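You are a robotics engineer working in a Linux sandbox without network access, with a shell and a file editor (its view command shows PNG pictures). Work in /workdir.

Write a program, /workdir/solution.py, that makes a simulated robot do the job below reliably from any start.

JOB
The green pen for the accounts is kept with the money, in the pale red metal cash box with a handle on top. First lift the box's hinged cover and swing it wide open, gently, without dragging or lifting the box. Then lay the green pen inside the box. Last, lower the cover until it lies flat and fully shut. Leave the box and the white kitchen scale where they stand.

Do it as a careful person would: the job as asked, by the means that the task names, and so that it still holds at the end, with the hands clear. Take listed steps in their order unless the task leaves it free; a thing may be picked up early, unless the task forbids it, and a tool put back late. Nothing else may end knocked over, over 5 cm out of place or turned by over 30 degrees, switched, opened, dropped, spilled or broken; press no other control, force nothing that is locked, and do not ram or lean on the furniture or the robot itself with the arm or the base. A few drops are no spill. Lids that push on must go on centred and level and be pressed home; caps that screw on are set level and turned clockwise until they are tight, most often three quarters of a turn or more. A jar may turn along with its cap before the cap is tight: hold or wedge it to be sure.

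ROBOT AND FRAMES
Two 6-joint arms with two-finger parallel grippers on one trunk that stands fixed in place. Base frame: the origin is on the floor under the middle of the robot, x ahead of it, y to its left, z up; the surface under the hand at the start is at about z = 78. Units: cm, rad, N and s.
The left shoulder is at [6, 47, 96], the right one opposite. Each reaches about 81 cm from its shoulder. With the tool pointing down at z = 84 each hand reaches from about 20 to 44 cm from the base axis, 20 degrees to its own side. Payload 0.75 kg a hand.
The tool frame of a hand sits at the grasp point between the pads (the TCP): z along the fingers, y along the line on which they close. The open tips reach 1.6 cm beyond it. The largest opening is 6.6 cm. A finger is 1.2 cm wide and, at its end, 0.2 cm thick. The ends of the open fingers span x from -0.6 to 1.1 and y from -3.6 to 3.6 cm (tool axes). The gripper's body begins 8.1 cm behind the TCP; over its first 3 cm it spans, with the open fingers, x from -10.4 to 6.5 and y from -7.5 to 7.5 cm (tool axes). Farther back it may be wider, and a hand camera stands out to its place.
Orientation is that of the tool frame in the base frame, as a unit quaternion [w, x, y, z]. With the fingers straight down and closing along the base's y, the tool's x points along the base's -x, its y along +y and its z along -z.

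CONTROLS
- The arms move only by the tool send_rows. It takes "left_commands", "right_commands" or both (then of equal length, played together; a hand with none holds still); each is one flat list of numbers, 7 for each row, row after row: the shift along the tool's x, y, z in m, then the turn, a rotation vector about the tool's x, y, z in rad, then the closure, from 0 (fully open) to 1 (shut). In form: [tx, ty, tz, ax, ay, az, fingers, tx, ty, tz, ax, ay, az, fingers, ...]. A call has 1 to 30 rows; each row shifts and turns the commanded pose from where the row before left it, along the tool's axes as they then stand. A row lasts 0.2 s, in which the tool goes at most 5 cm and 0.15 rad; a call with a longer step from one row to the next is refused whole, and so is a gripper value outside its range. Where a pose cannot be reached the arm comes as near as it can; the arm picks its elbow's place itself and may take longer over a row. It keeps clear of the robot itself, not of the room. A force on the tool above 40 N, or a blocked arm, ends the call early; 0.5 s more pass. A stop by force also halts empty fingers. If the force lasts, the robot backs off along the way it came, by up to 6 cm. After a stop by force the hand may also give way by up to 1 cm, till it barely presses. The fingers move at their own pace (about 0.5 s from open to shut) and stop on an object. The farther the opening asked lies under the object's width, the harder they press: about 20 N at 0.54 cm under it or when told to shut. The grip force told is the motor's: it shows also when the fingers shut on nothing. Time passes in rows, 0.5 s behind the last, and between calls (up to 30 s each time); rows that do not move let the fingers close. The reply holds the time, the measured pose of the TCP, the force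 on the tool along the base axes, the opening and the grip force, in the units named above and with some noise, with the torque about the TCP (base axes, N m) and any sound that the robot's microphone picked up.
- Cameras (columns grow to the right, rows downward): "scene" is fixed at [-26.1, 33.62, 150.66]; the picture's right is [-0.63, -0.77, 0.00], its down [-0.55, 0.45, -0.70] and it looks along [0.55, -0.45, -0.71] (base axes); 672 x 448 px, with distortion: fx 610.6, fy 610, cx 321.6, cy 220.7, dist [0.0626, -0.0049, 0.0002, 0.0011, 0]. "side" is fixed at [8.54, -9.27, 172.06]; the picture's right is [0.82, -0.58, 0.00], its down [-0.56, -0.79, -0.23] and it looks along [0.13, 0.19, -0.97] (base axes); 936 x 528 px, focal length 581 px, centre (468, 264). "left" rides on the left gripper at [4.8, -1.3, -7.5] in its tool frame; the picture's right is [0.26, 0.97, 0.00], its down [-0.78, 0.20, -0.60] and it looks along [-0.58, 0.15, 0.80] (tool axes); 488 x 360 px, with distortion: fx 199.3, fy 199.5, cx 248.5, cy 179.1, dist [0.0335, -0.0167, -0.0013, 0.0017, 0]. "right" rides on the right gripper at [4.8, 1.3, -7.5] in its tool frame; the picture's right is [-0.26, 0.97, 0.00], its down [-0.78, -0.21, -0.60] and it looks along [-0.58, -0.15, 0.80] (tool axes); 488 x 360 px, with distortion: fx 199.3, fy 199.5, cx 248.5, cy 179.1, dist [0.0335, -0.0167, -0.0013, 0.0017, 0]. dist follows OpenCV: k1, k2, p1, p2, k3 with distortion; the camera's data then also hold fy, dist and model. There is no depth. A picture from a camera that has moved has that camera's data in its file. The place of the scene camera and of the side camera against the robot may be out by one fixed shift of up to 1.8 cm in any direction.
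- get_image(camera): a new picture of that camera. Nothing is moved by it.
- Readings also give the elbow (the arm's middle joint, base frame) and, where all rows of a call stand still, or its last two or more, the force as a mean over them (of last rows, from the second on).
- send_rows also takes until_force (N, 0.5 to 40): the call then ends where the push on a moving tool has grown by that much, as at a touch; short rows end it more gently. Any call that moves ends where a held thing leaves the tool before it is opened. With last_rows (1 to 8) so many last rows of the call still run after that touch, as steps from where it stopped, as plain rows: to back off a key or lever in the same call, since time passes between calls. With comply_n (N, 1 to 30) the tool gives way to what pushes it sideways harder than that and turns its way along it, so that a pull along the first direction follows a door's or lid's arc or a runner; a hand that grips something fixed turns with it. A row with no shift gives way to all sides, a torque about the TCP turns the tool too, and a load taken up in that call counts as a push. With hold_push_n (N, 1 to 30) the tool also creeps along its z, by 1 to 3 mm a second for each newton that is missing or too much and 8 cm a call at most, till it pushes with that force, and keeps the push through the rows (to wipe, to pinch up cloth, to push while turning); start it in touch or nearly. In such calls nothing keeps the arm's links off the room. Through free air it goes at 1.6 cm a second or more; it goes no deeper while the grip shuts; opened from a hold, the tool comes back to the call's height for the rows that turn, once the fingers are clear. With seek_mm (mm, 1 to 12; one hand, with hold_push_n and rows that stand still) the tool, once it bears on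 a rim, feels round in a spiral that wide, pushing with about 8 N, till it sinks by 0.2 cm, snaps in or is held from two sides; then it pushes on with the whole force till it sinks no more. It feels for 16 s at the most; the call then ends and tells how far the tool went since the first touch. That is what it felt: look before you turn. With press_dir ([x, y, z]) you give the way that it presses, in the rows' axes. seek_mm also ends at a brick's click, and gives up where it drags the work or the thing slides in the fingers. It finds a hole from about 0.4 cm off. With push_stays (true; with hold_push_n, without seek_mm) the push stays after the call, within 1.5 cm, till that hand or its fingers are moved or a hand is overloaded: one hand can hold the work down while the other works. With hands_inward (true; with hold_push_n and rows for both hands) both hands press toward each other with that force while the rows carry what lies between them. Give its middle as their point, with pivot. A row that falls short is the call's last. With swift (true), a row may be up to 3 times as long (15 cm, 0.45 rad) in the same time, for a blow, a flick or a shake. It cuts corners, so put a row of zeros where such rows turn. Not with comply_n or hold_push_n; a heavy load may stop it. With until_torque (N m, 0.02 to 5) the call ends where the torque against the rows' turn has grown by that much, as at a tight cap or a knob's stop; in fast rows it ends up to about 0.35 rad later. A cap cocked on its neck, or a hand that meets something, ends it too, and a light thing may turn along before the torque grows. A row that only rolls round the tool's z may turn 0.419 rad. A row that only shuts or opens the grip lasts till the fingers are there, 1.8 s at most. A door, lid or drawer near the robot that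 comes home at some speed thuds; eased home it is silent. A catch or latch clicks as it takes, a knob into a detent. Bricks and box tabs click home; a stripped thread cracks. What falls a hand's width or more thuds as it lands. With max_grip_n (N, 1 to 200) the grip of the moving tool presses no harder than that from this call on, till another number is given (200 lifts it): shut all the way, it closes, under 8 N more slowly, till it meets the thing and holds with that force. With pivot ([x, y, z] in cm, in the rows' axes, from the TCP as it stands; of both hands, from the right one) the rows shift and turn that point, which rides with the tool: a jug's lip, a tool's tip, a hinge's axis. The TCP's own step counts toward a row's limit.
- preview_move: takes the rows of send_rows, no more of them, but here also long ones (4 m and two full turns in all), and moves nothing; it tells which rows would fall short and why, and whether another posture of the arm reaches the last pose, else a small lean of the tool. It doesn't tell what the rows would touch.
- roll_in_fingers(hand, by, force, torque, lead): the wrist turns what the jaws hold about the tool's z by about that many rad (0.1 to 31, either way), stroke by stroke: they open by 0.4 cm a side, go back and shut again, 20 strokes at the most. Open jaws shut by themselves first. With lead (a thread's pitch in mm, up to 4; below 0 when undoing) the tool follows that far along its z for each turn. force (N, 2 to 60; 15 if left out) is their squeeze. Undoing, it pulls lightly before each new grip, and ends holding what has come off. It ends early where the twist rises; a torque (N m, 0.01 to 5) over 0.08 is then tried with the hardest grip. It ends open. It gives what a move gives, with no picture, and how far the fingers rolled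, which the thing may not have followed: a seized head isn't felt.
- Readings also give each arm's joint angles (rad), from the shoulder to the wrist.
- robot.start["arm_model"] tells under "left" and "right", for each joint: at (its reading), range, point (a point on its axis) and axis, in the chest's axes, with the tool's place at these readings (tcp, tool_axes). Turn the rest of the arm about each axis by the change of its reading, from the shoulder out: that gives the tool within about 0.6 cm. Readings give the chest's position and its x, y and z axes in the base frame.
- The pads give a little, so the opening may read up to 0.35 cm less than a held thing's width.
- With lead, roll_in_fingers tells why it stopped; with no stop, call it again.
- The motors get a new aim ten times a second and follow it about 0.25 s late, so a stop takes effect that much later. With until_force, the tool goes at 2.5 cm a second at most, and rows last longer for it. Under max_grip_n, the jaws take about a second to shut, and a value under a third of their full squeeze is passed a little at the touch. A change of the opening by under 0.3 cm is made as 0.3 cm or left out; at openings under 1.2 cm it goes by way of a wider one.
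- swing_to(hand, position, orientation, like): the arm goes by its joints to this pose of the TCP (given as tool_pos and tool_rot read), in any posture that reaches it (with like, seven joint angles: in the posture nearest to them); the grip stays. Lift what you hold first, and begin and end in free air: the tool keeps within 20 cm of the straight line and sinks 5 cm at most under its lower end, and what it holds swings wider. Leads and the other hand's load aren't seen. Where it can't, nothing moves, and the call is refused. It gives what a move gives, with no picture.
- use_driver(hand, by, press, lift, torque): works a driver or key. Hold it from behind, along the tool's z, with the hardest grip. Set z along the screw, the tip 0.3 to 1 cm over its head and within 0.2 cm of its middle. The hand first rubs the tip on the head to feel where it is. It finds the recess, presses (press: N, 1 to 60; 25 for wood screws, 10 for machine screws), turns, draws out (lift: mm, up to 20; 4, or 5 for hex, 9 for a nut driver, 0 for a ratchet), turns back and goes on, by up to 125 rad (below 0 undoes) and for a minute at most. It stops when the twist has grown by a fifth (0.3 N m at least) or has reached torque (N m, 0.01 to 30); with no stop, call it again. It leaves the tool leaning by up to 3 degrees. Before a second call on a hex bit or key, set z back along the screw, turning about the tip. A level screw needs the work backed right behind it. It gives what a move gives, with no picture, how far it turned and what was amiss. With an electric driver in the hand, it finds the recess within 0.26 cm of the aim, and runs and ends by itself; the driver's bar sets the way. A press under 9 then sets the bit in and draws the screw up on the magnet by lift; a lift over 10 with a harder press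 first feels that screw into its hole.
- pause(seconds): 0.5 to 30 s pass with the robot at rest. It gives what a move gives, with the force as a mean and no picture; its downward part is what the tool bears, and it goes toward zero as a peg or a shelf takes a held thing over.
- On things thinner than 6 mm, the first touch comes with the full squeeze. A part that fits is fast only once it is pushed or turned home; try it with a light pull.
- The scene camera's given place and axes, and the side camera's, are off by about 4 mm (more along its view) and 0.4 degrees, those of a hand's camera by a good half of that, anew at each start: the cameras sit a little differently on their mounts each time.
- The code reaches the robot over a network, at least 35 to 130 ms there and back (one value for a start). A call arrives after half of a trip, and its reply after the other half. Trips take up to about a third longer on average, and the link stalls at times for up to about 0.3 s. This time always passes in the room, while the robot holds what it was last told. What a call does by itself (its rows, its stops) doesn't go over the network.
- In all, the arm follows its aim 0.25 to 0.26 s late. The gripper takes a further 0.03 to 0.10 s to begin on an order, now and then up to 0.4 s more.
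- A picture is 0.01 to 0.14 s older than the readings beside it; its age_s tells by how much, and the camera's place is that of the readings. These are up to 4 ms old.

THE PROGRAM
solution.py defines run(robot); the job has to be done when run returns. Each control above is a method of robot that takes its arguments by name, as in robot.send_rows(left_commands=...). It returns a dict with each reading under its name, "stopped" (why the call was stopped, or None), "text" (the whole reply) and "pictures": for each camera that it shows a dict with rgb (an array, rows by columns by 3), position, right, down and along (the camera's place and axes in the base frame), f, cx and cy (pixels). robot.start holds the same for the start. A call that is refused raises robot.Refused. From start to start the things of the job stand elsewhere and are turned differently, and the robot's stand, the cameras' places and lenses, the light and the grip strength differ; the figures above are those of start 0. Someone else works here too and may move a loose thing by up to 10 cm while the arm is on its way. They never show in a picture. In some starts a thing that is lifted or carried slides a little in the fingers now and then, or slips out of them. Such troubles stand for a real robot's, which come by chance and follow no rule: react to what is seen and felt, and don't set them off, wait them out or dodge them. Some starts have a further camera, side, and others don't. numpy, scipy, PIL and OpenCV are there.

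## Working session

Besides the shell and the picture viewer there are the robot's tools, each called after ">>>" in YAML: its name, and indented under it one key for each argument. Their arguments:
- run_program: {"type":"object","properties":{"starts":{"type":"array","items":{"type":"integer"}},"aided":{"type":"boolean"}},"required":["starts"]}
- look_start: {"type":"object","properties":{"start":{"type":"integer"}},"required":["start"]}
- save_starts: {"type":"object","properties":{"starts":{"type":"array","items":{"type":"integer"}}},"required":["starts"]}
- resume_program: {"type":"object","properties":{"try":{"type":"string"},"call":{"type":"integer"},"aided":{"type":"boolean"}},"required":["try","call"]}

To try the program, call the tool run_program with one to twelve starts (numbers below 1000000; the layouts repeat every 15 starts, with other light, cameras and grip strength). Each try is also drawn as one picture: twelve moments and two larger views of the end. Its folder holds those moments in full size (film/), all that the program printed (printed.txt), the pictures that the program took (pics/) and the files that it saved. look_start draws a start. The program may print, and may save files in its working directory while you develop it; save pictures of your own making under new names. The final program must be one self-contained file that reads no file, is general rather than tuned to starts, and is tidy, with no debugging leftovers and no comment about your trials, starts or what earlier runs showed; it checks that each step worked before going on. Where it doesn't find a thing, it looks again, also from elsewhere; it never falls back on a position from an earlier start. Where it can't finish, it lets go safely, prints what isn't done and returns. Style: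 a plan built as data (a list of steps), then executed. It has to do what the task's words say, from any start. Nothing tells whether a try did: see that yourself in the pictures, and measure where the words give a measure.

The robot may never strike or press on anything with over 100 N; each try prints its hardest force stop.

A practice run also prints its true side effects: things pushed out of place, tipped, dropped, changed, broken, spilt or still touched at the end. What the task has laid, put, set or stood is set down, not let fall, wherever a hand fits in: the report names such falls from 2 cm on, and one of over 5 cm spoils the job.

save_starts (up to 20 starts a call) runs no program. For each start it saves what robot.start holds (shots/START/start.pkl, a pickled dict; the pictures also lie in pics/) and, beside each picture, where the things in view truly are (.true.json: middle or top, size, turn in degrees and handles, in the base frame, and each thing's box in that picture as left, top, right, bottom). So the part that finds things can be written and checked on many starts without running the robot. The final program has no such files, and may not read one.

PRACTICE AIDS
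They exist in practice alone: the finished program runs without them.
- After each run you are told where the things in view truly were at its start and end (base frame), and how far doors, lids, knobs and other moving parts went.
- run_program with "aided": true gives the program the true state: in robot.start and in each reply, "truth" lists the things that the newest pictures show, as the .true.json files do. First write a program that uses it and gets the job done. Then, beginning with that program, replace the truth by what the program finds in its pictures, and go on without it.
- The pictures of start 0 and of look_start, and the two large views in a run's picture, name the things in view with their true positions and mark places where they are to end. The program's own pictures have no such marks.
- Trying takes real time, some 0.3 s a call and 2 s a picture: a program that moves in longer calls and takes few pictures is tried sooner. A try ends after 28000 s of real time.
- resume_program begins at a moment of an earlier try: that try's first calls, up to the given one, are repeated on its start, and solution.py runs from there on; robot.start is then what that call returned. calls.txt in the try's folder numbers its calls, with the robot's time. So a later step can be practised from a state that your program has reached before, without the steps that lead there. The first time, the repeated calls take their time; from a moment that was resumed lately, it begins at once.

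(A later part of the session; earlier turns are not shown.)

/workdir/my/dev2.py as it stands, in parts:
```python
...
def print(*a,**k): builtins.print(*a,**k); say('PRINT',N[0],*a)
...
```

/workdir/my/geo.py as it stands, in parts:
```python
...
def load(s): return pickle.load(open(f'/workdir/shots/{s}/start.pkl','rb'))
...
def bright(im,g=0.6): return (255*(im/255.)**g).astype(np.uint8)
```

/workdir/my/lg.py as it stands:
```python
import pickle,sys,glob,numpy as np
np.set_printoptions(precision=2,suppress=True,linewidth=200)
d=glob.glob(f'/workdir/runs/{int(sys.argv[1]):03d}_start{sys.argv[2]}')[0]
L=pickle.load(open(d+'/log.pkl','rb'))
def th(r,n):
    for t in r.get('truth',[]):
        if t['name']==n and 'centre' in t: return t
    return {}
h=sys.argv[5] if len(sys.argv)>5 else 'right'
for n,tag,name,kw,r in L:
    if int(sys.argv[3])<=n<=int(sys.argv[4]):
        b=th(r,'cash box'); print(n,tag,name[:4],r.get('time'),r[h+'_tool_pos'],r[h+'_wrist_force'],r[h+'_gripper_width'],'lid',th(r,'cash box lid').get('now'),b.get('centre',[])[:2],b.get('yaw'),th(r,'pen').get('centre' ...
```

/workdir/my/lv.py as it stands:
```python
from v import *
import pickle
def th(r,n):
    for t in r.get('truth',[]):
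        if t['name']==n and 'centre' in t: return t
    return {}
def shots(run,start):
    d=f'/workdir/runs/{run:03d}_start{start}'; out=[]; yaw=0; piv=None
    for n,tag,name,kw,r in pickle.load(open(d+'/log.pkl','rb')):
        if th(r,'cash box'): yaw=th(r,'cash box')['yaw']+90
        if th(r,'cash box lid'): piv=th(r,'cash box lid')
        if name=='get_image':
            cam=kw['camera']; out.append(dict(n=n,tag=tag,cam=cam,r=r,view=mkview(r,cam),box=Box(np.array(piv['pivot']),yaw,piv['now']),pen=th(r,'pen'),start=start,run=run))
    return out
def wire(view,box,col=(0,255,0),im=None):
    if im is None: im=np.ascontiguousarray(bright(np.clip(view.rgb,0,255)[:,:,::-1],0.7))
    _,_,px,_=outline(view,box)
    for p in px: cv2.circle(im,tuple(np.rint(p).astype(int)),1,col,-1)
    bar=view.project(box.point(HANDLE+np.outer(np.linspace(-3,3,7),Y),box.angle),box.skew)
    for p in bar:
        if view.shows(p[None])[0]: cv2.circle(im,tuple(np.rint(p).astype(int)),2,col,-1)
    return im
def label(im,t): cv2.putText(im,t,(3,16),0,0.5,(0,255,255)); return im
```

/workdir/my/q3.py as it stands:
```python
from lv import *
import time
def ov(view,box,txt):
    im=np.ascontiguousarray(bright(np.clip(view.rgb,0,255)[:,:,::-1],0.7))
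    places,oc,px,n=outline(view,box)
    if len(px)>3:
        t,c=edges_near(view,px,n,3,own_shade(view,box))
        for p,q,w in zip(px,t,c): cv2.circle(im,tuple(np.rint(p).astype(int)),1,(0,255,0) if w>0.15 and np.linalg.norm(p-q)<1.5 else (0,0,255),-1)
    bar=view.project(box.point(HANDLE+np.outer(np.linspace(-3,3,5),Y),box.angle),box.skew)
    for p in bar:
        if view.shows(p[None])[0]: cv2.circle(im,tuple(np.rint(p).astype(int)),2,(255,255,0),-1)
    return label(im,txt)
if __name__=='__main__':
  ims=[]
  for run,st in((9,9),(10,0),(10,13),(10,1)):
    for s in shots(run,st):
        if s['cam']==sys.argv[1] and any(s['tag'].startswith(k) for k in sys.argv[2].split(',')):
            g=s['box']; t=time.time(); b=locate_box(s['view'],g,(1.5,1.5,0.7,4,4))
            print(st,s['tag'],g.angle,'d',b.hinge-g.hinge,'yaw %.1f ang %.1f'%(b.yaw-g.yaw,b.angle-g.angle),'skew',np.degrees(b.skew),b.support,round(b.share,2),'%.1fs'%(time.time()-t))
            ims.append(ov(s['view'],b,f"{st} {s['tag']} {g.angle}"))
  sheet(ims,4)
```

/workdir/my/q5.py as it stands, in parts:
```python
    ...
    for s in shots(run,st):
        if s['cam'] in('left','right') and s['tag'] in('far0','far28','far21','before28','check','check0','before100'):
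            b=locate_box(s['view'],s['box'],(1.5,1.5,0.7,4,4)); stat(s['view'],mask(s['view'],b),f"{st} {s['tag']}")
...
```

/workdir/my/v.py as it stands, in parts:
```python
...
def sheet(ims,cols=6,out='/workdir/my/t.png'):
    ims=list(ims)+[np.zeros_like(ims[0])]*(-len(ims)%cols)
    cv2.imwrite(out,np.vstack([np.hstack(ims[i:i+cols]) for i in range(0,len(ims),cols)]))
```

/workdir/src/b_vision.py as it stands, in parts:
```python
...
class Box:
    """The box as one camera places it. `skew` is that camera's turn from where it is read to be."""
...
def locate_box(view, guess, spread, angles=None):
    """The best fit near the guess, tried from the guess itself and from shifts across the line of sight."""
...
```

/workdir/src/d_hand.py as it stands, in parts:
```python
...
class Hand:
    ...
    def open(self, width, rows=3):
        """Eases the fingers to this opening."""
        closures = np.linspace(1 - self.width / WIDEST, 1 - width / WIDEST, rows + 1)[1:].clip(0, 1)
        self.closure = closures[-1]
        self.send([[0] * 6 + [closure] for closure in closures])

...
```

>>> run_program:
  starts: [1,12]
  aided: true

```text
start 1: the program ran to its end; ended at 177 s after 155 calls; force stops 0; side effects: none; picture: runs/011_start1/film.png
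truly, at the start (base frame, cm): cash box lid middle [39.9, -1.9, 84.7], turned to -0.0 degrees (shut 0.0, open 100.0); pen middle [29.9, -10.6, 78.5], turned -88.0 degrees; fenugreek drawer middle [53.2, -23.4, 111.9], slid to 0.0 (shut 0.0, open 11.3); pepper drawer middle [53.2, -23.4, 102.4], slid to 0.0 (shut 0.0, open 11.3); cardamom drawer middle [53.2, -11.1, 111.9], slid to 0.0 (shut 0.0, open 11.3); coriander drawer middle [53.2, -11.1, 102.4], slid to 0.0 (shut 0.0, open 11.3); fenugreek packet middle [55.0, -23.4, 110.4], turned -90.0 degrees; curry powder drawer middle [53.2, 13.5, 111.9], slid to 0.0 (shut 0.0, open 11.3); cloves drawer middle [53.2, 1.2, 111.9], slid to 0.0 (shut 0.0, open 11.3); peanuts drawer middle [53.2, -23.4, 121.4], slid to 0.0 (shut 0.0, open 11.3); turmeric drawer middle [53.2, 13.5, 102.4], slid to 0.0 (shut 0.0, open 11.3); dried anchovies drawer middle [53.2, -11.1, 121.4], slid to 0.0 (shut 0.0, open 11.3); cumin drawer middle [53.2, 1.2, 102.4], slid to 0.0 (shut 0.0, open 11.3); salt drawer middle [53.2, 13.5, 121.4], slid to 0.0 (shut 0.0, open 11.3); sugar drawer middle [53.2, 1.2, 121.4], slid to 0.0 (shut 0.0, open 11.3); kitchen scale tare button middle [41.4, -30.4, 79.9], slid to -0.0 (shut 0.0, open 0.2)
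truly, at the end (base frame, cm): cash box lid middle [39.5, -1.5, 84.7], turned to -0.0 degrees (shut 0.0, open 100.0); pen middle [39.4, -2.4, 79.2], turned -88.0 degrees; kitchen scale tare button middle [41.4, -30.4, 79.9], slid to -0.0 (shut 0.0, open 0.2); coconut jam can middle [47.0, 30.2, 84.0], turned -81.0 degrees; sweet corn can middle [47.1, 38.1, 84.0], turned -95.0 degrees; turmeric drawer middle [53.2, 13.5, 102.4], slid to 0.0 (shut 0.0, open 11.3); lychees can middle [38.1, 54.6, 84.0], turned -98.0 degrees; curry powder drawer middle [53.2, 13.5, 111.9], slid to 0.0 (shut 0.0, open 11.3); lychees can middle [47.0, 46.5, 84.0], turned -81.0 degrees; pepper drawer middle [53.2, -23.4, 102.4], slid to 0.0 (shut 0.0, open 11.3); fenugreek drawer middle [53.2, -23.4, 111.9], slid to 0.0 (shut 0.0, open 11.3); salt drawer middle [53.2, 13.5, 121.4], slid to 0.0 (shut 0.0, open 11.3)
truly, parts that move: cash box lid turns from 0 (shut) to 100 (open) degrees: -0 at the start, -0 to 93.6 on the way, -0 at the end; fenugreek drawer slides from 0 (shut) to 113 (open) mm: 0 at the start, 0 to 0 on the way, 0 at the end; pepper drawer slides from 0 (shut) to 113 (open) mm: 0 at the start, 0 to 0 on the way, 0 at the end; cardamom drawer slides from 0 (shut) to 113 (open) mm: 0 at the start, 0 to 0 on the way, 0 at the end; coriander drawer slides from 0 (shut) to 113 (open) mm: 0 at the start, 0 to 0 on the way, 0 at the end; curry powder drawer slides from 0 (shut) to 113 (open) mm: 0 at the start, 0 to 0 on the way, 0 at the end; cloves drawer slides from 0 (shut) to 113 (open) mm: 0 at the start, 0 to 0 on the way, 0 at the end; peanuts drawer slides from 0 (shut) to 113 (open) mm: 0 at the start, 0 to 0 on the way, 0 at the end
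Done: the green pen is in the box and the cover is shut.

start 12: the program ran to its end; ended at 295 s after 245 calls; force stops 1, the hardest at 43 N; side effects: none; picture: runs/011_start12/film.png
truly, at the start (base frame, cm): cash box lid middle [39.9, -11.1, 84.7], turned to -0.0 degrees (shut 0.0, open 100.0); pen middle [28.2, -41.3, 78.5], turned 84.0 degrees; nasi lemak packet middle [41.5, 51.4, 114.3]; nasi lemak packet middle [41.7, 62.1, 114.3]; fenugreek drawer middle [53.2, -43.4, 111.9], slid to 0.0 (shut 0.0, open 11.3); packet tray middle [47.0, 57.0, 113.1], turned -90.0 degrees; peanuts drawer middle [53.2, -43.4, 121.4], slid to 0.0 (shut 0.0, open 11.3); nasi lemak packet middle [52.2, 51.5, 114.3]; pepper drawer middle [53.2, -43.4, 102.4], slid to 0.0 (shut 0.0, open 11.3); cardamom drawer middle [53.2, -31.1, 111.9], slid to 0.0 (shut 0.0, open 11.3); dried anchovies drawer middle [53.2, -31.1, 121.4], slid to 0.0 (shut 0.0, open 11.3); toasted coconut drawer middle [53.2, -43.4, 130.9], slid to 0.0 (shut 0.0, open 11.3); pepper packet middle [55.0, -43.4, 100.9]; coriander drawer middle [53.2, -31.1, 102.4], slid to 0.0 (shut 0.0, open 11.3); nasi lemak packet middle [52.1, 62.1, 114.3]; sesame drawer middle [53.2, -31.1, 130.9], slid to 0.0 (shut 0.0, open 11.3)
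truly, at the end (base frame, cm): cash box lid middle [39.6, -10.8, 84.7], turned to -0.0 degrees (shut 0.0, open 100.0); pen middle [38.9, -12.2, 79.1], turned 90.0 degrees; lychees can middle [38.1, 34.6, 84.0], turned -98.0 degrees; evaporated milk can middle [37.9, 42.5, 84.0], turned -95.0 degrees; kitchen scale tare button middle [41.4, -39.6, 79.9], slid to -0.0 (shut 0.0, open 0.2); lychees can middle [47.0, 26.5, 84.0], turned -81.0 degrees; coconut jam can middle [37.9, 50.9, 84.0], turned -91.0 degrees; lychees can middle [47.1, 34.5, 84.0], turned -80.0 degrees; sweet corn can middle [47.1, 18.1, 84.0], turned -95.0 degrees; pepper drawer middle [53.2, -43.4, 102.4], slid to 0.0 (shut 0.0, open 11.3); coriander drawer middle [53.2, -31.1, 102.4], slid to 0.0 (shut 0.0, open 11.3); evaporated milk can middle [47.2, 42.6, 84.0], turned -82.0 degrees; fenugreek drawer middle [53.2, -43.4, 111.9], slid to 0.0 (shut 0.0, open 11.3); coconut jam can middle [47.0, 10.2, 84.0], turned -81.0 degrees; cardamom drawer middle [53.2, -31.1, 111.9], slid to 0.0 (shut 0.0, open 11.3); kitchen scale middle [50.0, -34.1, 78.9], turned -90.0 degrees
truly, parts that move: cash box lid turns from 0 (shut) to 100 (open) degrees: -0 at the start, -0 to 92 on the way, -0 at the end; fenugreek drawer slides from 0 (shut) to 113 (open) mm: 0 at the start, 0 to 0 on the way, 0 at the end; peanuts drawer slides from 0 (shut) to 113 (open) mm: 0 at the start, 0 to 0 on the way, 0 at the end; pepper drawer slides from 0 (shut) to 113 (open) mm: 0 at the start, 0 to 0 on the way, 0 at the end; cardamom drawer slides from 0 (shut) to 113 (open) mm: 0 at the start, 0 to 0 on the way, 0 at the end; dried anchovies drawer slides from 0 (shut) to 113 (open) mm: 0 at the start, 0 to 0 on the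 way, 0 at the end; toasted coconut drawer slides from 0 (shut) to 113 (open) mm: 0 at the start, 0 to 0 on the way, 0 at the end; coriander drawer slides from 0 (shut) to 113 (open) mm: 0 at the start, 0 to 0 on the way, 0 at the end
Trouble in the step 'swing the cover wide open': the cover is not wide open
Trouble in the step 'lay the green pen in the box': the right arm was stopped: stopped in row 1 (right hand): the force on the tool passed its limit at 43 N (the readings are from after the stop); the commanded pose is now the measured one
Done: the green pen is in the box and the cover is shut.
```

```bash
cd /workdir; cut -c1-200 runs/011_start1/out.txt | sed 's/array//g'; echo; cut -c1-200 runs/011_start12/out.txt | sed 's/array//g'
```

```text
4 find_box t=7 w 6.6 6.6 fork None | lid -0.0 box [47.1, -1.9] 0 pen ([29.9, -10.6, 78.5], -88.0, 0)
   6 fit d[ 1.42  1.67 -0.35] yaw 0.0 ang -0.8 (-0.0) skew[-0.8 -4.2 -4.6] 122 1.00 
6 watch_box t=13 w 6.6 6.6 fork None | lid -0.0 box [47.1, -1.9] 0 pen ([29.9, -10.6, 78.5], -88.0, 0)
   8 fit d[ 0.97  1.39 -0.22] yaw -0.0 ang -1.3 (-0.0) skew[-0.9 -5.2 -4.1] 136 0.99 
   11 fit d[ 0.91  1.35 -0.19] yaw 0.0 ang -1.5 (-0.0) skew[-1.  -5.2 -4.2] 129 0.98 
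14 take_handle t=22 w 0.78 6.6 fork None | lid 0.1 box [47.2, -1.9] 0 pen ([29.9, -10.6, 78.5], -88.0, 0)
28 lift_cover t=33 w 0.78 6.6 fork None | lid 32.0 box [46.7, -1.6] 2 pen ([29.9, -10.6, 78.5], -88.0, 0)
   32 fit d[-1.91  1.71 -0.32] yaw 0.1 ang 32.8 (32.4) skew[ 1.4  0.9 -8.1] 133 0.81 
   35 fit d[-2.01  1.35 -0.34] yaw 0.2 ang 31.5 (32.5) skew[ 0.9 -1.  -8.2] 108 0.77 
36 fork_cover t=42 w 0.78 4.59 fork 32 | lid 32.6 box [46.7, -1.6] 2 pen ([29.9, -10.6, 78.5], -88.0, 0)
   41 fit d[ 0.97  1.06 -0.71] yaw 0.0 ang 26.7 (26.8) skew[-1.1 -2.6 -6.5] 81 0.82 
41 hand_cover_over t=47 w 6.6 4.62 fork 40 | lid 26.8 box [46.7, -1.6] 2 pen ([29.9, -10.6, 78.5], -88.0, 0)
   45 fit d[ 0.9   1.28 -0.72] yaw 1.1 ang 64.7 (66.4) skew[-1.  -2.6 -6.5] 110 0.76 
   49 fit d[ 1.14  0.99 -0.94] yaw 1.0 ang 87.2 (87.4) skew[-1.  -3.  -6.5] 124 0.80 
   51 fit d[ 1.2   0.27 -0.93] yaw 0.4 ang 98.2 (92.2) skew[-1.  -3.  -6.5] 133 0.85 
   53 fit d[ 1.19  0.21 -0.91] yaw 0.4 ang 100.5 (93.6) skew[-1.  -3.  -6.5] 137 0.86 
   55 fit d[ 1.26  0.64 -0.94] yaw 2.1 ang 90.9 (89.7) skew[-1.1 -3.  -6.5] 132 0.81 
55 swing_cover_up t=58 w 6.6 4.31 fork 75 | lid 89.7 box [46.7, -1.5] 2 pen ([29.9, -10.6, 78.5], -88.0, 0)
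58 draw_fork_out t=62 w 6.6 6.6 fork None | lid 89.4 box [46.7, -1.5] 2 pen ([29.9, -10.6, 78.5], -88.0, 0)
   60 fit d[ 1.31  1.32 -0.86] yaw 2.0 ang 90.1 (89.4) skew[-0.9 -3.5 -5. ] 138 0.88 
60 check_open t=63 w 6.6 6.6 fork None | lid 89.4 box [46.7, -1.5] 2 pen ([29.9, -10.6, 78.5], -88.0, 0)
63 rest_hands t=71 w 6.6 6.6 fork None | lid 89.4 box [46.7, -1.5] 2 pen ([29.9, -10.6, 78.5], -88.0, 0)
   67 fit d[0.69 0.28 0.57] yaw 2.1 ang 85.1 (89.4) skew[ 4.9 -1.1 -1.6] 161 0.79 
   68 pens [(([31.29, -9.38, 79.07]), 92, 4.5, -0.07)] ([29.9, -10.6, 78.5], -88.0)
68 look_into_box t=76 w 6.6 6.6 fork None | lid 89.4 box [46.7, -1.5] 2 pen ([29.9, -10.6, 78.5], -88.0, 0)
   70 pens [(([ 32.17, -11.4 ,  79.07]), 91, 7.7, -0.84)] ([29.9, -10.6, 78.5], -88.0)
70 find_pen t=79 w 6.6 6.6 fork None | lid 89.4 box [46.7, -1.5] 2 pen ([29.9, -10.6, 78.5], -88.0, 0)
   73 pens [(([ 30.97, -11.3 ,  79.07]), 92, 7.5, -0.89)] ([29.9, -10.6, 78.5], -88.0)
   75 pens [(([29.65, -9.94, 79.07]), 92, 8.3, -0.83)] ([29.9, -10.6, 78.5], -88.0)
   79 pens [(([30.88, -9.78, 79.07]), 91, 8.1, -0.8)] ([29.9, -10.6, 78.5], -88.0)
   81 pens [(([29.73, -9.92, 79.07]), 92, 8.3, -0.71)] ([29.9, -10.6, 78.5], -88.0)
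   84 pens [(([ 29.84, -10.1 ,  79.07]), 92, 8.3, -0.75)] ([29.9, -10.6, 78.5], -88.0)
84 close_in_on_pen t=89 w 6.6 4.03 fork None | lid 89.4 box [46.7, -1.5] 2 pen ([29.9, -10.6, 78.5], -88.0, 0)
96 grip_pen t=100 w 6.6 0.9 fork None | lid 89.6 box [46.8, -1.5] 2 pen ([30.4, -10.6, 78.6], -90.0, 36)
96 pick_up_pen t=100 w 6.6 0.9 fork None | lid 89.6 box [46.8, -1.5] 2 pen ([30.4, -10.6, 78.6], -90.0, 36)
98 raise_right t=104 w 6.6 0.9 fork None | lid 89.6 box [46.8, -1.5] 2 pen ([30.1, -10.3, 88.8], -89.0, 37)
107 raise_right t=115 w 6.6 2.2 fork None | lid 92.3 box [46.8, -1.5] 2 pen ([39.4, -2.7, 79.2], -87.0, 36)
   110 fit d[ 0.5   0.17 -0.07] yaw 2.0 ang 91.7 (92.3) skew[ 4.6  2.8 -2. ] 186 0.93 
   111 pens [(([40.11, -2.38, 78.43]), 90, 7.6, -0.9)] ([39.4, -2.7, 79.2], -87.0)
111 lay_pen t=118 w 6.6 6.6 fork None | lid 92.3 box [46.8, -1.5] 2 pen ([39.4, -2.7, 79.2], -87.0, 36)
112 rest_right t=122 w 6.6 6.6 fork None | lid 92.3 box [46.8, -1.5] 2 pen ([39.4, -2.7, 79.2], -87.0, 36)
   114 fit d[ 1.32  1.25 -0.91] yaw 2.0 ang 93.8 (92.3) skew[-0.9 -3.2 -5.2] 154 0.94 
114 watch_box t=124 w 6.6 6.6 fork None | lid 92.3 box [46.8, -1.5] 2 pen ([39.4, -2.7, 79.2], -87.0, 36)
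   117 fit d[-2.67  2.99 -0.25] yaw 2.0 ang 92.3 (92.3) skew[-0.2 -1.3 -7.7] 171 0.88 
   120 fit d[-2.88  2.93 -0.4 ] yaw 2.0 ang 92.1 (92.3) skew[ 0.9 -0.6 -7.8] 126 0.94 
121 fork_cover t=135 w 6.6 6.6 fork 92 | lid 92.3 box [46.8, -1.5] 2 pen ([39.4, -2.7, 79.2], -87.0, 36)
   125 fit d[ 1.27  1.19 -0.89] yaw 1.8 ang 67.6 (67.7) skew[-0.9 -3.2 -5.2] 107 0.74 
   129 fit d[ 1.24  1.26 -0.86] yaw 2.0 ang 37.6 (37.1) skew[-0.9 -3.2 -5.3] 88 0.91 
   131 fit d[ 1.16  1.34 -0.75] yaw 1.6 ang 31.2 (30.8) skew[-0.9 -3.1 -5.3] 100 0.94 
132 swing_cover_down t=145 w 6.6 2.54 fork 35 | lid 28.5 box [46.8, -1.4] 2 pen ([39.4, -2.6, 79.2], -87.0, 36)
   135 fit d[ 0.39  1.64 -0.59] yaw 1.3 ang 28.5 (28.2) skew[-0.9 -3.8 -4.3] 94 0.76 
   137 fit d[ 0.82  1.32 -0.53] yaw 1.5 ang 27.4 (28.1) skew[-0.3 -4.8 -4.9] 97 0.80 
140 take_handle t=154 w 0.59 2.54 fork 35 | lid 28.6 box [46.8, -1.4] 2 pen ([39.4, -2.6, 79.2], -87.0, 36)
143 draw_fork_out t=157 w 0.59 4.65 fork None | lid 28.0 box [46.8, -1.4] 2 pen ([39.4, -2.6, 79.2], -87.0, 36)
148 shut_cover t=165 w 0.5 4.65 fork None | lid 0.8 box [46.8, -1.3] 2 pen ([39.4, -2.4, 79.2], -88.0, 36)
150 release_handle t=168 w 2.42 4.65 fork None | lid -0.0 box [46.8, -1.3] 2 pen ([39.4, -2.4, 79.2], -88.0, 36)
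   152 fit d[ 1.17  1.45 -0.54] yaw 1.6 ang -0.2 (-0.0) skew[-1.1 -3.5 -5.3] 120 0.99 
152 check_shut t=169 w 6.54 4.65 fork None | lid -0.0 box [46.8, -1.3] 2 pen ([39.4, -2.4, 79.2], -88.0, 36)
155 rest_hands t=177 w 6.54 4.65 fork None | lid -0.0 box [46.8, -1.3] 2 pen ([39.4, -2.4, 79.2], -88.0, 36)
PRINT 155 Done: the green pen is in the box and the cover is shut.

4 find_box t=8 w 6.6 6.6 fork None | lid -0.0 box [47.1, -11.1] None pen ([28.2, -41.3, 78.5], 84.0, 0)
   6 fit d[ 0.63  0.17 -0.04] yaw 0.1 ang 0.1 (-0.0) skew[ 0.2 -0.7 -1.6] 125 1.00 
6 watch_box t=14 w 6.6 6.6 fork None | lid -0.0 box [47.1, -11.1] 0 pen ([28.2, -41.3, 78.5], 84.0, 0)
   9 fit d[0.76 0.22 0.01] yaw -0.1 ang -0.4 (-0.0) skew[ 0.  -1.6 -1.2] 107 0.99 
   11 fit d[ 0.78  0.21 -0.07] yaw -0.0 ang -0.4 (-0.0) skew[-0.1 -1.6 -1.2] 109 0.98 
14 take_handle t=25 w 0.76 6.6 fork None | lid 1.1 box [47.2, -11.1] 0 pen ([28.2, -41.3, 78.5], 84.0, 0)
26 lift_cover t=35 w 0.76 6.6 fork None | lid 31.3 box [46.9, -11.1] 0 pen ([28.2, -41.3, 78.5], 84.0, 0)
   30 fit d[-2.19  0.73 -1.5 ] yaw 0.2 ang 30.1 (31.2) skew[ 0.4  1.8 -9. ] 114 0.67 
   33 fit d[-2.31  1.5  -0.56] yaw -0.0 ang 30.3 (31.2) skew[ 2.5  1.6 -9.2] 116 0.74 
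34 fork_cover t=46 w 0.76 4.51 fork 30 | lid 31.2 box [46.9, -11.2] 0 pen ([28.2, -41.3, 78.5], 84.0, 0)
   39 fit d[0.53 0.2  0.07] yaw 0.1 ang 26.6 (26.9) skew[-0.5 -0.8 -2.2] 91 0.92 
39 hand_cover_over t=52 w 6.6 4.53 fork 38 | lid 26.9 box [46.9, -11.2] 0 pen ([28.2, -41.3, 78.5], 84.0, 0)
   43 fit d[0.54 0.14 0.09] yaw 0.5 ang 59.2 (61.3) skew[-0.3 -0.8 -2.2] 145 0.92 
   47 fit d[ 0.82 -0.15 -0.16] yaw 0.1 ang 99.3 (89.6) skew[-0.1 -1.1 -2.2] 157 0.96 
   49 fit d[ 0.82 -0.13 -0.16] yaw -0.2 ang 99.5 (90.0) skew[-0.  -1.  -2.2] 154 0.94 
   51 fit d[ 0.8  -0.   -0.15] yaw 0.2 ang 86.7 (86.5) skew[ 0.1 -1.  -2.2] 138 0.87 
   53 fit d[ 0.79  0.01 -0.15] yaw 0.1 ang 86.0 (86.1) skew[ 0.1 -1.  -2.2] 139 0.88 
   55 fit d[ 0.79  0.01 -0.14] yaw 0.0 ang 85.9 (86.1) skew[ 0.1 -1.  -2.2] 145 0.90 
   57 fit d[ 0.8  -0.06 -0.14] yaw -0.3 ang 99.1 (91.7) skew[ 0.1 -1.  -2.2] 154 0.93 
   59 fit d[ 0.78 -0.05 -0.13] yaw -0.2 ang 99.1 (92.0) skew[ 0.1 -1.  -2.2] 161 0.94 
   61 fit d[ 0.81 -0.09 -0.16] yaw -0.2 ang 99.1 (89.6) skew[ 0.1 -1.  -2.2] 158 0.93 
   63 fit d[ 0.74 -0.   -0.09] yaw -0.3 ang 114.3 (82.9) skew[ 0.1 -0.9 -2.2] 147 0.85 
   66 fit d[ 0.57  0.03 -0.02] yaw 0.2 ang 94.5 (63.8) skew[ 0.1 -0.8 -2.2] 137 0.82 
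   68 fit d[ 0.59  0.06 -0.01] yaw 0.6 ang 91.6 (59.8) skew[ 0.1 -0.8 -2.3] 135 0.82 
68 swing_cover_up t=75 w 6.6 3.24 fork 51 | lid 59.8 box [47.0, -10.6] 1 pen ([28.2, -41.3, 78.5], 84.0, 0)
!! 70 draw_fork_out ['heard: thud']
71 draw_fork_out t=81 w 6.6 6.6 fork None | lid -0.0 box [47.0, -10.7] 1 pen ([28.2, -41.3, 78.5], 84.0, 0)
   73 fit d[ 0.51  0.09 -0.19] yaw 0.6 ang 0.5 (-0.0) skew[ 0.1 -0.3 -2.3] 119 1.00 
73 check_open t=82 w 6.6 6.6 fork None | lid -0.0 box [47.0, -10.7] 1 pen ([28.2, -41.3, 78.5], 84.0, 0)
PRINT 73 Trouble in the step 'swing the cover wide open': the cover is not wide open
75 rest_right t=88 w 6.6 6.6 fork None | lid -0.0 box [47.0, -10.7] 1 pen ([28.2, -41.3, 78.5], 84.0, 0)
   77 fit d[ 0.63  0.27 -0.02] yaw 0.6 ang -0.0 (-0.0) skew[ 0.5 -0.8 -1.9] 124 1.00 
77 watch_box t=89 w 6.6 6.6 fork None | lid -0.0 box [47.0, -10.7] 1 pen ([28.2, -41.3, 78.5], 84.0, 0)
   80 fit d[0.83 0.17 0.06] yaw 0.6 ang -0.4 (-0.0) skew[ 0.4 -1.5 -1.8] 107 0.99 
   83 fit d[ 0.75  0.09 -0.  ] yaw 0.6 ang -0.5 (-0.0) skew[-0.  -1.7 -1.8] 108 0.99 
86 take_handle t=101 w 0.76 6.6 fork None | lid 1.2 box [47.1, -10.7] 1 pen ([28.2, -41.3, 78.5], 84.0, 0)
97 lift_cover t=110 w 0.76 6.6 fork None | lid 28.6 box [47.2, -10.6] 2 pen ([28.2, -41.3, 78.5], 84.0, 0)
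   101 fit d[-1.82  0.61 -0.66] yaw 0.6 ang 27.7 (28.6) skew[ 4.2  0.9 -9.4] 162 0.91 
   104 fit d[-1.9   1.15 -0.5 ] yaw 0.6 ang 27.5 (28.5) skew[  3.8   1.8 -10.2] 67 0.77 
105 fork_cover t=122 w 0.76 4.51 fork 28 | lid 28.5 box [47.2, -10.6] 2 pen ([28.2, -41.3, 78.5], 84.0, 0)
   110 fit d[0.92 0.57 0.87] yaw 0.6 ang 22.3 (24.2) skew[ 0.3 -2.6 -2.6] 92 0.91 
110 hand_cover_over t=128 w 6.55 4.53 fork 36 | lid 24.2 box [47.2, -10.6] 2 pen ([28.2, -41.3, 78.5], 84.0, 0)
   114 fit d[0.89 0.47 0.87] yaw 0.4 ang 56.9 (61.5) skew[ 0.4 -2.5 -2.6] 128 0.82 
   118 fit d[1.1  0.28 0.66] yaw 0.8 ang 84.9 (91.3) skew[ 0.4 -2.8 -2.6] 155 0.97 
   120 fit d[1.25 0.1  0.54] yaw 0.5 ang 91.5 (91.6) skew[ 0.4 -2.9 -2.5] 159 0.97 
120 swing_cover_up t=137 w 6.55 4.55 fork 89 | lid 91.6 box [47.2, -10.6] 2 pen ([28.2, -41.3, 78.5], 84.0, 0)
123 draw_fork_out t=142 w 6.55 6.58 fork None | lid 91.6 box [47.2, -10.6] 2 pen ([28.2, -41.3, 78.5], 84.0, 0)
   125 fit d[ 0.9  -0.15  0.01] yaw 0.5 ang 91.6 (91.6) skew[ 0.3 -1.5 -2.9] 158 0.96 
125 check_open t=143 w 6.55 6.58 fork None | lid 91.6 box [47.2, -10.6] 2 pen ([28.2, -41.3, 78.5], 84.0, 0)
128 rest_hands t=153 w 6.55 6.58 fork None | lid 91.6 box [47.2, -10.6] 2 pen ([28.2, -41.3, 78.5], 84.0, 0)
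   132 fit d[ 0.21 -0.27 -0.3 ] yaw 0.6 ang 92.6 (91.6) skew[ 5.   3.6 -8.3] 185 0.80 
   133 pens [] ([28.2, -41.3, 78.5], 84.0)
133 look_into_box t=157 w 6.55 6.58 fork None | lid 91.6 box [47.2, -10.6] 2 pen ([28.2, -41.3, 78.5], 84.0, 0)
   135 pens [(([ 28.18, -41.05,  78.2 ]), 81, 5.7, 0.72)] ([28.2, -41.3, 78.5], 84.0)
135 find_pen t=160 w 6.55 6.58 fork None | lid 91.6 box [47.2, -10.6] 2 pen ([28.2, -41.3, 78.5], 84.0, 0)
   137 pens [(([ 26.63, -41.96,  78.2 ]), 83, 8.1, 0.7)] ([28.2, -41.3, 78.5], 84.0)
   139 pens [(([ 26.41, -41.98,  78.2 ]), 83, 7.9, 0.78)] ([28.2, -41.3, 78.5], 84.0)
   141 pens [(([ 26.87, -41.4 ,  78.2 ]), 84, 8.0, 0.8)] ([28.2, -41.3, 78.5], 84.0)
   143 pens [(([ 26.96, -41.32,  78.2 ]), 84, 8.1, 0.74)] ([28.2, -41.3, 78.5], 84.0)
143 close_in_on_pen t=166 w 6.55 3.91 fork None | lid 91.6 box [47.2, -10.6] 2 pen ([28.2, -41.3, 78.5], 84.0, 0)
!! 151 grip_pen ['stopped in row 1 (right hand): the force on the tool passed its limit at 43 N (the readings are from after the stop); the commanded pose is now the measured one']
151 grip_pen t=174 w 6.55 1.01 fork None | lid 91.6 box [47.2, -10.6] 2 pen ([27.0, -41.1, 78.6], 82.0, 98)
151 pick_up_pen t=174 w 6.55 1.01 fork None | lid 91.6 box [47.2, -10.6] 2 pen ([27.0, -41.1, 78.6], 82.0, 98)
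PRINT 151 Trouble in the step 'lay the green pen in the box': the right arm was stopped: stopped in row 1 (right hand): the force on the tool passed its limit at 43 N (the readings are from after the 
   153 fit d[ 0.67 -0.47 -0.26] yaw 0.5 ang 95.2 (91.6) skew[ 0.  -0.5 -3. ] 160 0.98 
153 watch_box t=177 w 6.55 1.31 fork None | lid 91.6 box [47.2, -10.6] 2 pen ([27.1, -41.1, 78.6], 82.0, 90)
154 rest_hands t=181 w 6.55 1.31 fork None | lid 91.6 box [47.2, -10.6] 2 pen ([27.1, -41.1, 78.6], 82.0, 90)
!! 156 look_into_box ['heard: thud']
   158 fit d[0.61 0.05 0.16] yaw 0.5 ang 90.9 (91.6) skew[ 5.9  3.  -8.2] 186 0.87 
   159 pens [] ([29.7, -23.5, 78.6], 89.0)
159 look_into_box t=186 w 6.55 6.6 fork None | lid 91.6 box [47.2, -10.6] 2 pen ([29.7, -23.5, 78.6], 89.0, 72)
   161 pens [(([ 30.62, -22.09,  78.66]), 89, 4.2, 0.71)] ([29.7, -23.5, 78.6], 89.0)
161 find_pen t=188 w 6.55 6.6 fork None | lid 91.6 box [47.2, -10.6] 2 pen ([29.7, -23.5, 78.6], 89.0, 72)
   163 pens [(([ 29.88, -23.26,  78.66]), 87, 8.2, 0.71)] ([29.7, -23.5, 78.6], 89.0)
   165 pens [(([ 29.41, -23.16,  78.66]), 88, 8.2, 0.71)] ([29.7, -23.5, 78.6], 89.0)
   167 pens [(([ 29.38, -23.14,  78.66]), 89, 8.2, 0.71)] ([29.7, -23.5, 78.6], 89.0)
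167 close_in_on_pen t=193 w 6.55 3.91 fork None | lid 91.6 box [47.2, -10.6] 2 pen ([29.7, -23.5, 78.6], 89.0, 72)
176 grip_pen t=203 w 6.55 0.9 fork None | lid 91.6 box [47.2, -10.6] 2 pen ([30.0, -23.5, 78.6], 88.0, 54)
176 pick_up_pen t=203 w 6.55 0.9 fork None | lid 91.6 box [47.2, -10.6] 2 pen ([30.0, -23.5, 78.6], 88.0, 54)
178 raise_right t=206 w 6.55 0.9 fork None | lid 91.6 box [47.2, -10.6] 2 pen ([29.6, -23.0, 88.7], 89.0, 52)
187 raise_right t=219 w 6.55 2.19 fork None | lid 91.6 box [47.2, -10.6] 2 pen ([40.6, -12.1, 79.2], 91.0, 54)
   190 fit d[ 0.37  0.22 -0.15] yaw 0.5 ang 93.1 (91.6) skew[ 5.3  3.8 -8.2] 181 0.83 
   191 pens [(([ 41.13, -11.28,  78.35]), 87, 8.6, 0.62)] ([40.6, -12.1, 79.2], 91.0)
191 lay_pen t=221 w 6.55 6.55 fork None | lid 91.6 box [47.2, -10.6] 2 pen ([40.6, -12.1, 79.2], 91.0, 54)
192 rest_right t=225 w 6.55 6.55 fork None | lid 91.6 box [47.2, -10.6] 2 pen ([40.6, -12.1, 79.2], 91.0, 54)
   194 fit d[ 0.67 -0.5  -0.32] yaw 0.5 ang 95.9 (91.6) skew[ 0.1 -0.3 -3.1] 170 0.99 
194 watch_box t=228 w 6.55 6.55 fork None | lid 91.6 box [47.2, -10.6] 2 pen ([40.6, -12.1, 79.2], 91.0, 54)
   198 fit d[-1.85  3.02 -0.46] yaw 0.5 ang 91.6 (91.6) skew[ 2.7  1.9 -9.7] 140 0.84 
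   201 fit d[-2.34  3.18 -0.47] yaw 0.3 ang 91.7 (91.6) skew[ 3.6  2.5 -9.5] 99 0.91 
202 fork_cover t=241 w 6.55 6.55 fork 92 | lid 91.6 box [47.2, -10.6] 2 pen ([40.6, -12.1, 79.2], 91.0, 54)
   206 fit d[ 0.56 -0.25 -0.31] yaw 0.8 ang 69.8 (69.7) skew[ 0.2 -0.3 -3.1] 137 0.88 
   210 fit d[ 0.56 -0.27 -0.29] yaw 0.6 ang 39.2 (38.5) skew[ 0.1 -0.3 -3.1] 98 0.96 
   212 fit d[ 0.41 -0.16 -0.16] yaw 0.4 ang 30.2 (30.0) skew[ 0.1 -0.2 -3.1] 97 0.92 
213 swing_cover_down t=252 w 6.55 2.51 fork 34 | lid 26.9 box [47.3, -10.6] 2 pen ([40.7, -12.1, 79.2], 91.0, 54)
   217 fit d[ 0.51 -0.23 -0.11] yaw 0.3 ang 26.8 (26.6) skew[-0.1 -1.  -2.8] 82 0.84 
   224 fit d[ 0.51 -0.21 -0.16] yaw 0.3 ang 26.7 (26.6) skew[-0.6 -0.9 -2.8] 61 0.75 
228 take_handle t=268 w 0.71 2.48 fork 34 | lid 28.0 box [47.3, -10.6] 2 pen ([40.7, -12.1, 79.2], 91.0, 54)
231 draw_fork_out t=272 w 0.71 4.58 fork None | lid 27.7 box [47.3, -10.6] 2 pen ([40.7, -12.1, 79.2], 91.0, 54)
!! 238 shut_cover ['heard: thud']
238 shut_cover t=281 w 0.57 4.58 fork None | lid -0.0 box [47.1, -10.7] 2 pen ([39.2, -12.2, 79.1], 91.0, 180)
240 release_handle t=285 w 2.37 4.58 fork None | lid -0.0 box [46.8, -10.7] 1 pen ([38.9, -12.2, 79.1], 90.0, 180)
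   242 fit d[ 0.36  0.07 -0.44] yaw 0.4 ang 1.1 (-0.0) skew[-0.   0.4 -2.5] 113 0.99 
242 check_shut t=286 w 6.6 4.58 fork None | lid -0.0 box [46.8, -10.7] 1 pen ([38.9, -12.2, 79.1], 90.0, 180)
245 rest_hands t=295 w 6.6 4.58 fork None | lid -0.0 box [46.8, -10.7] 1 pen ([38.9, -12.2, 79.1], 90.0, 180)
PRINT 245 Done: the green pen is in the box and the cover is shut.
```

```bash
cd /workdir/my; cat > fv.py <<'E'
from q3 import *
def fits(run,st):
    d=f'/workdir/runs/{run:03d}_start{st}'; S={s['n']:s for s in shots(run,st)}; out=[]
    for n,g,sp,an,b in pickle.load(open(d+'/fits.pkl','rb')):
        s=dict(S[n]); s.update(guess=Box(**g),spread=sp,angles=an,fit=Box(**b)); out.append(s)
    return out
if __name__=='__main__':
    ims=[]
    for a in sys.argv[1:]:
        run,st,ns=a.split(':'); ns=[int(n) for n in ns.split(',')]; F={s['n']:s for s in shots(int(run),int(st))}; F.update({s['n']:s for s in fits(int(run),int(st))})
        for n in ns:
            s=F[n]
            if 'fit' in s: ims.append(ov(s['view'],s['fit'],f"{st}:{n} fit {s['fit'].angle:.0f} true {s['box'].angle}"))
            else: ims.append(label(np.ascontiguousarray(bright(np.clip(s['view'].rgb,0,255)[:,:,::-1],0.7)),f"{st}:{n} {s['tag']}"))
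    sheet(ims,min(4,len(ims)))
E
python3 fv.py 11:12:6,39,43,47,66,125,104,143; python3 lg.py 11 12 143 152; python3 lg.py 11 12 228 240 left
```

```text
143 close_in_on_pen get_ 165.7 [25.9, -44.41, 84.08] [-10.1, -1.8, 4.5] 3.91 lid 91.6 [] None [28.2, -41.3, 78.5]
144 grip_pen send 167.0 [27.17, -43.22, 82.0] [0.2, -1.2, 7.6] 3.91 lid 91.6 [] None [28.2, -41.3, 78.5]
145 grip_pen send 167.8 [27.0, -43.11, 81.65] [3.4, -2.4, 8.1] 3.91 lid 91.6 [40.1, -10.8] -88.0 [28.2, -41.3, 78.5]
146 grip_pen send 168.8 [26.75, -43.13, 80.13] [4.2, 1.2, 7.9] 2.81 lid 91.6 [40.1, -10.8] -88.0 [28.2, -41.3, 78.5]
147 grip_pen send 169.7 [26.75, -43.17, 79.87] [3.0, -0.8, 8.1] 2.81 lid 91.6 [40.1, -10.8] -88.0 [28.2, -41.3, 78.5]
148 grip_pen send 170.5 [26.76, -43.14, 79.67] [3.0, 0.0, 8.1] 2.81 lid 91.6 [40.1, -10.8] -88.0 [28.2, -41.3, 78.5]
149 grip_pen send 171.3 [26.81, -43.15, 79.54] [-0.8, -2.8, 22.7] 2.85 lid 91.6 [40.1, -10.8] -88.0 [28.2, -41.3, 78.5]
150 grip_pen send 172.1 [26.79, -43.15, 79.53] [4.0, -4.7, 12.8] 2.81 lid 91.6 [40.1, -10.8] -88.0 [28.2, -41.3, 78.5]
151 grip_pen send 174.1 [25.99, -43.12, 79.46] [-4.4, -2.0, 5.2] 1.01 lid 91.6 [40.1, -10.8] -88.0 [27.0, -41.1, 78.6]
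152 watch_box send 177.2 [26.1, -43.11, 79.48] [-0.3, 0.3, 3.5] 1.31 lid 91.6 [40.1, -10.8] -88.0 [27.1, -41.1, 78.6]
228 take_handle send 267.9 [38.84, -10.92, 92.58] [-1.2, 2.0, 3.3] 0.71 lid 28.0 [40.2, -10.8] -88.0 
229 draw_fork_out send 269.1 [38.83, -10.93, 92.57] [-1.7, 3.1, 3.8] 0.71 lid 27.9 [40.2, -10.8] -88.0 
230 draw_fork_out send 270.5 [38.82, -10.93, 92.55] [-2.4, 3.1, 4.0] 0.71 lid 27.8 [40.2, -10.8] -88.0 
231 draw_fork_out send 271.9 [38.8, -10.94, 92.53] [-2.8, 3.6, 3.3] 0.71 lid 27.7 [40.2, -10.8] -88.0 
232 shut_cover send 272.8 [38.26, -10.97, 91.79] [4.7, -8.2, -0.8] 0.69 lid 23.4 [40.2, -10.8] -88.0 
233 shut_cover send 274.1 [37.8, -10.91, 91.06] [5.5, -9.5, 1.4] 0.57 lid 19.6 [40.1, -10.8] -88.0 
234 shut_cover send 274.9 [37.42, -10.87, 90.58] [3.4, -5.2, 1.6] 0.57 lid 16.8 [40.1, -10.8] -88.0 
235 shut_cover send 275.7 [37.15, -10.83, 90.24] [3.6, -4.5, 3.0] 0.57 lid 14.9 [40.0, -10.7] -89.0 
236 shut_cover send 276.6 [36.85, -10.84, 89.7] [1.3, -0.8, 3.6] 0.6 lid 12.0 [40.0, -10.7] -89.0 
237 shut_cover send 277.4 [36.55, -10.92, 89.05] [2.6, -0.8, 4.6] 0.57 lid 8.7 [40.0, -10.8] -89.0 
238 shut_cover send 281.2 [35.99, -11.08, 87.32] [2.1, 0.1, 6.7] 0.57 lid -0.0 [40.0, -10.9] -88.0 
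239 release_handle send 283.4 [36.03, -11.07, 87.36] [-2.2, 7.8, -0.1] 2.35 lid -0.0 [40.0, -10.9] -88.0 
240 release_handle send 284.6 [33.06, -10.67, 89.15] [6.1, -18.9, -5.1] 2.37 lid -0.0 [39.7, -10.8] -89.0 
```

View /workdir/my/t.png

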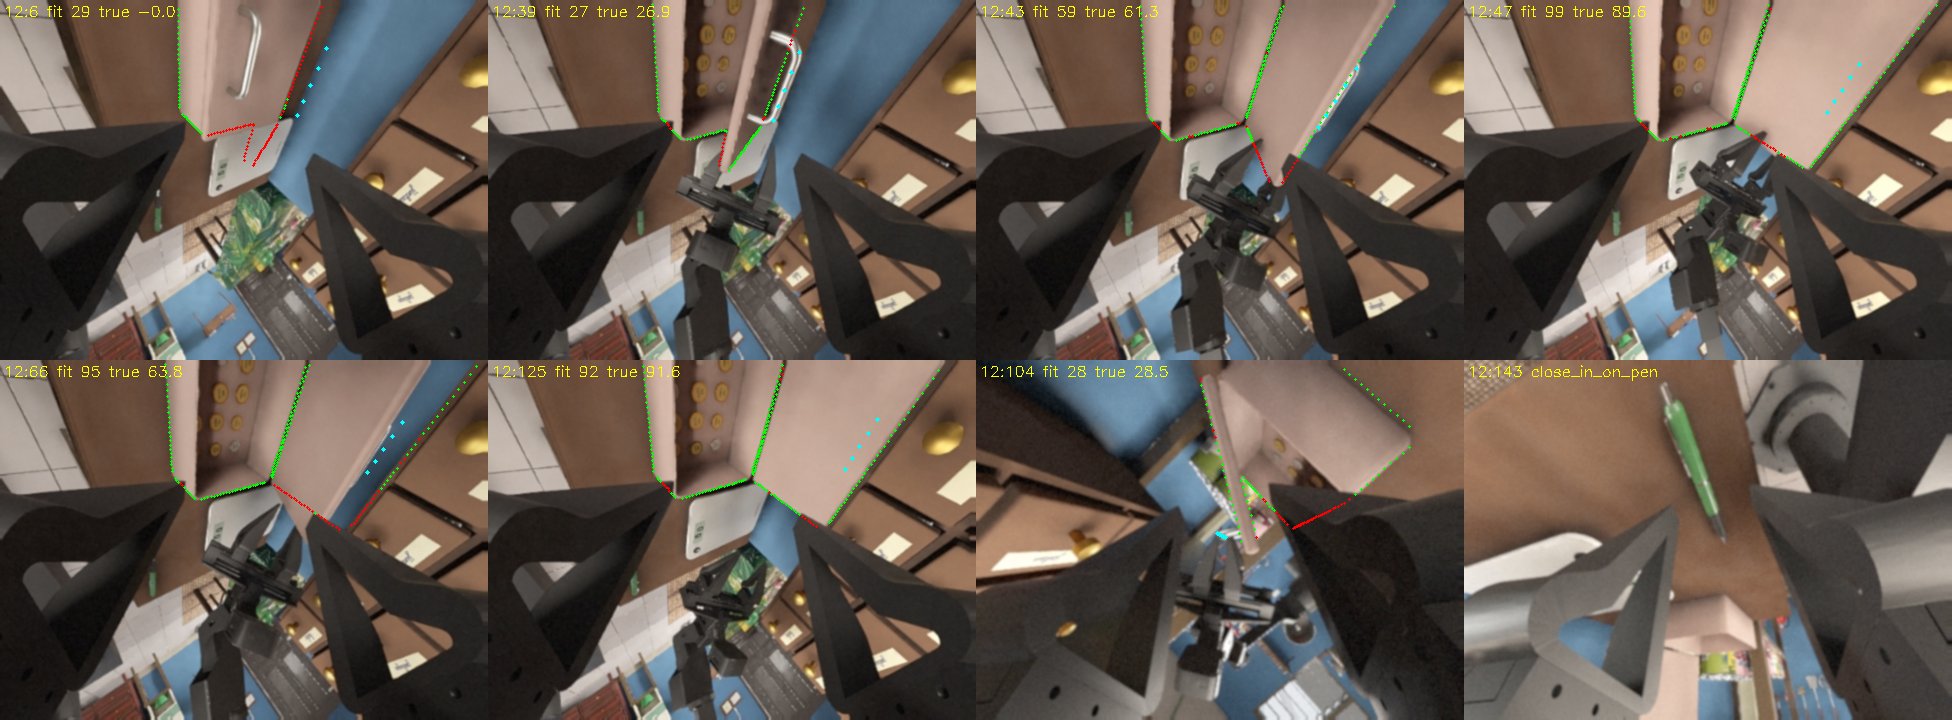

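```bash
cd /workdir/my; cat > q11.py <<'E'
from q3 import *
ims=[]
for run,st in((9,9),(10,0),(10,13),(10,1)):
    S=shots(run,st); s0=[s for s in S if s['tag']=='before28'][0]; b0=locate_box(s0['view'],s0['box'],(2,1.5,0.5,4,5))
    print(st,'entry',b0.hinge-s0['box'].hinge,np.degrees(b0.skew))
    for s in S:
        if s['cam']=='right' and (s['tag'].startswith('fork') or s['tag']=='down'):
            t=s['box']; g=replace(b0,angle=t.angle+5,yaw=t.yaw)
            b=locate_box(s['view'],g,(0.8,0.6,1,10,2),[g.angle+k for k in(-12,-6,0,6,12)])
            print(st,s['tag'],t.angle,'d',b.hinge-t.hinge,'ang %.1f'%(b.angle-t.angle),'skew',np.degrees(b.skew),b.support,round(b.share,2))
            ims.append(ov(s['view'],b,f"{st} {s['tag']} {t.angle} {b.angle:.1f}"))
sheet(ims[:12],4)
E
python3 q11.py
```

```text
9 entry [ 0.09  0.2  -0.17] [ 1.18 -1.81 -1.18]
9 fork80 82.9 d [-0.08  1.08 -0.44] ang 1.2 skew [ 1.76 -0.   -1.67] 88 0.78
9 forkend 92.3 d [ 0.05  0.98 -0.6 ] ang -0.1 skew [ 1.68 -1.36 -1.51] 68 0.78
9 down 27.7 d [ 0.01  0.56 -0.38] ang -0.5 skew [ 1.43 -1.1  -1.17] 85 0.62
0 entry [ 0.47 -1.12  0.41] [0.44 1.82 2.15]
0 fork80 67.7 d [ 0.43 -0.77  0.27] ang 0.8 skew [0.74 2.75 2.16] 93 0.76
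0 forkend 90.1 d [ 0.45 -0.86  0.08] ang -0.3 skew [0.65 2.14 2.21] 65 0.76
0 down 21.2 d [ 1.24 -1.54 -1.1 ] ang -0.6 skew [ 2.98  1.57 -0.36] 57 0.56
13 entry [-1.75  0.99  0.77] [-2.1   1.76 -1.56]
13 fork80 92.7 d [-1.96  1.3   0.68] ang 0.5 skew [-1.68  1.39 -2.27] 110 0.73
13 forkend 93.0 d [-1.94  1.33  0.66] ang 0.5 skew [-1.73  1.36 -2.29] 108 0.71
13 down 100.0 d [-1.63  1.34  0.42] ang 2.0 skew [-2.08  2.72 -1.51] 150 0.79
1 entry [-4.43  2.15 -0.61] [-0.23  6.58 -0.58]
1 fork80 84.8 d [-4.29  3.09 -0.21] ang 8.3 skew [-0.21  7.23 -5.37] 79 0.61
1 forkend 73.0 d [-6.15  1.19 -1.09] ang 15.3 skew [ 1.57  8.36 -1.59] 22 0.4
```

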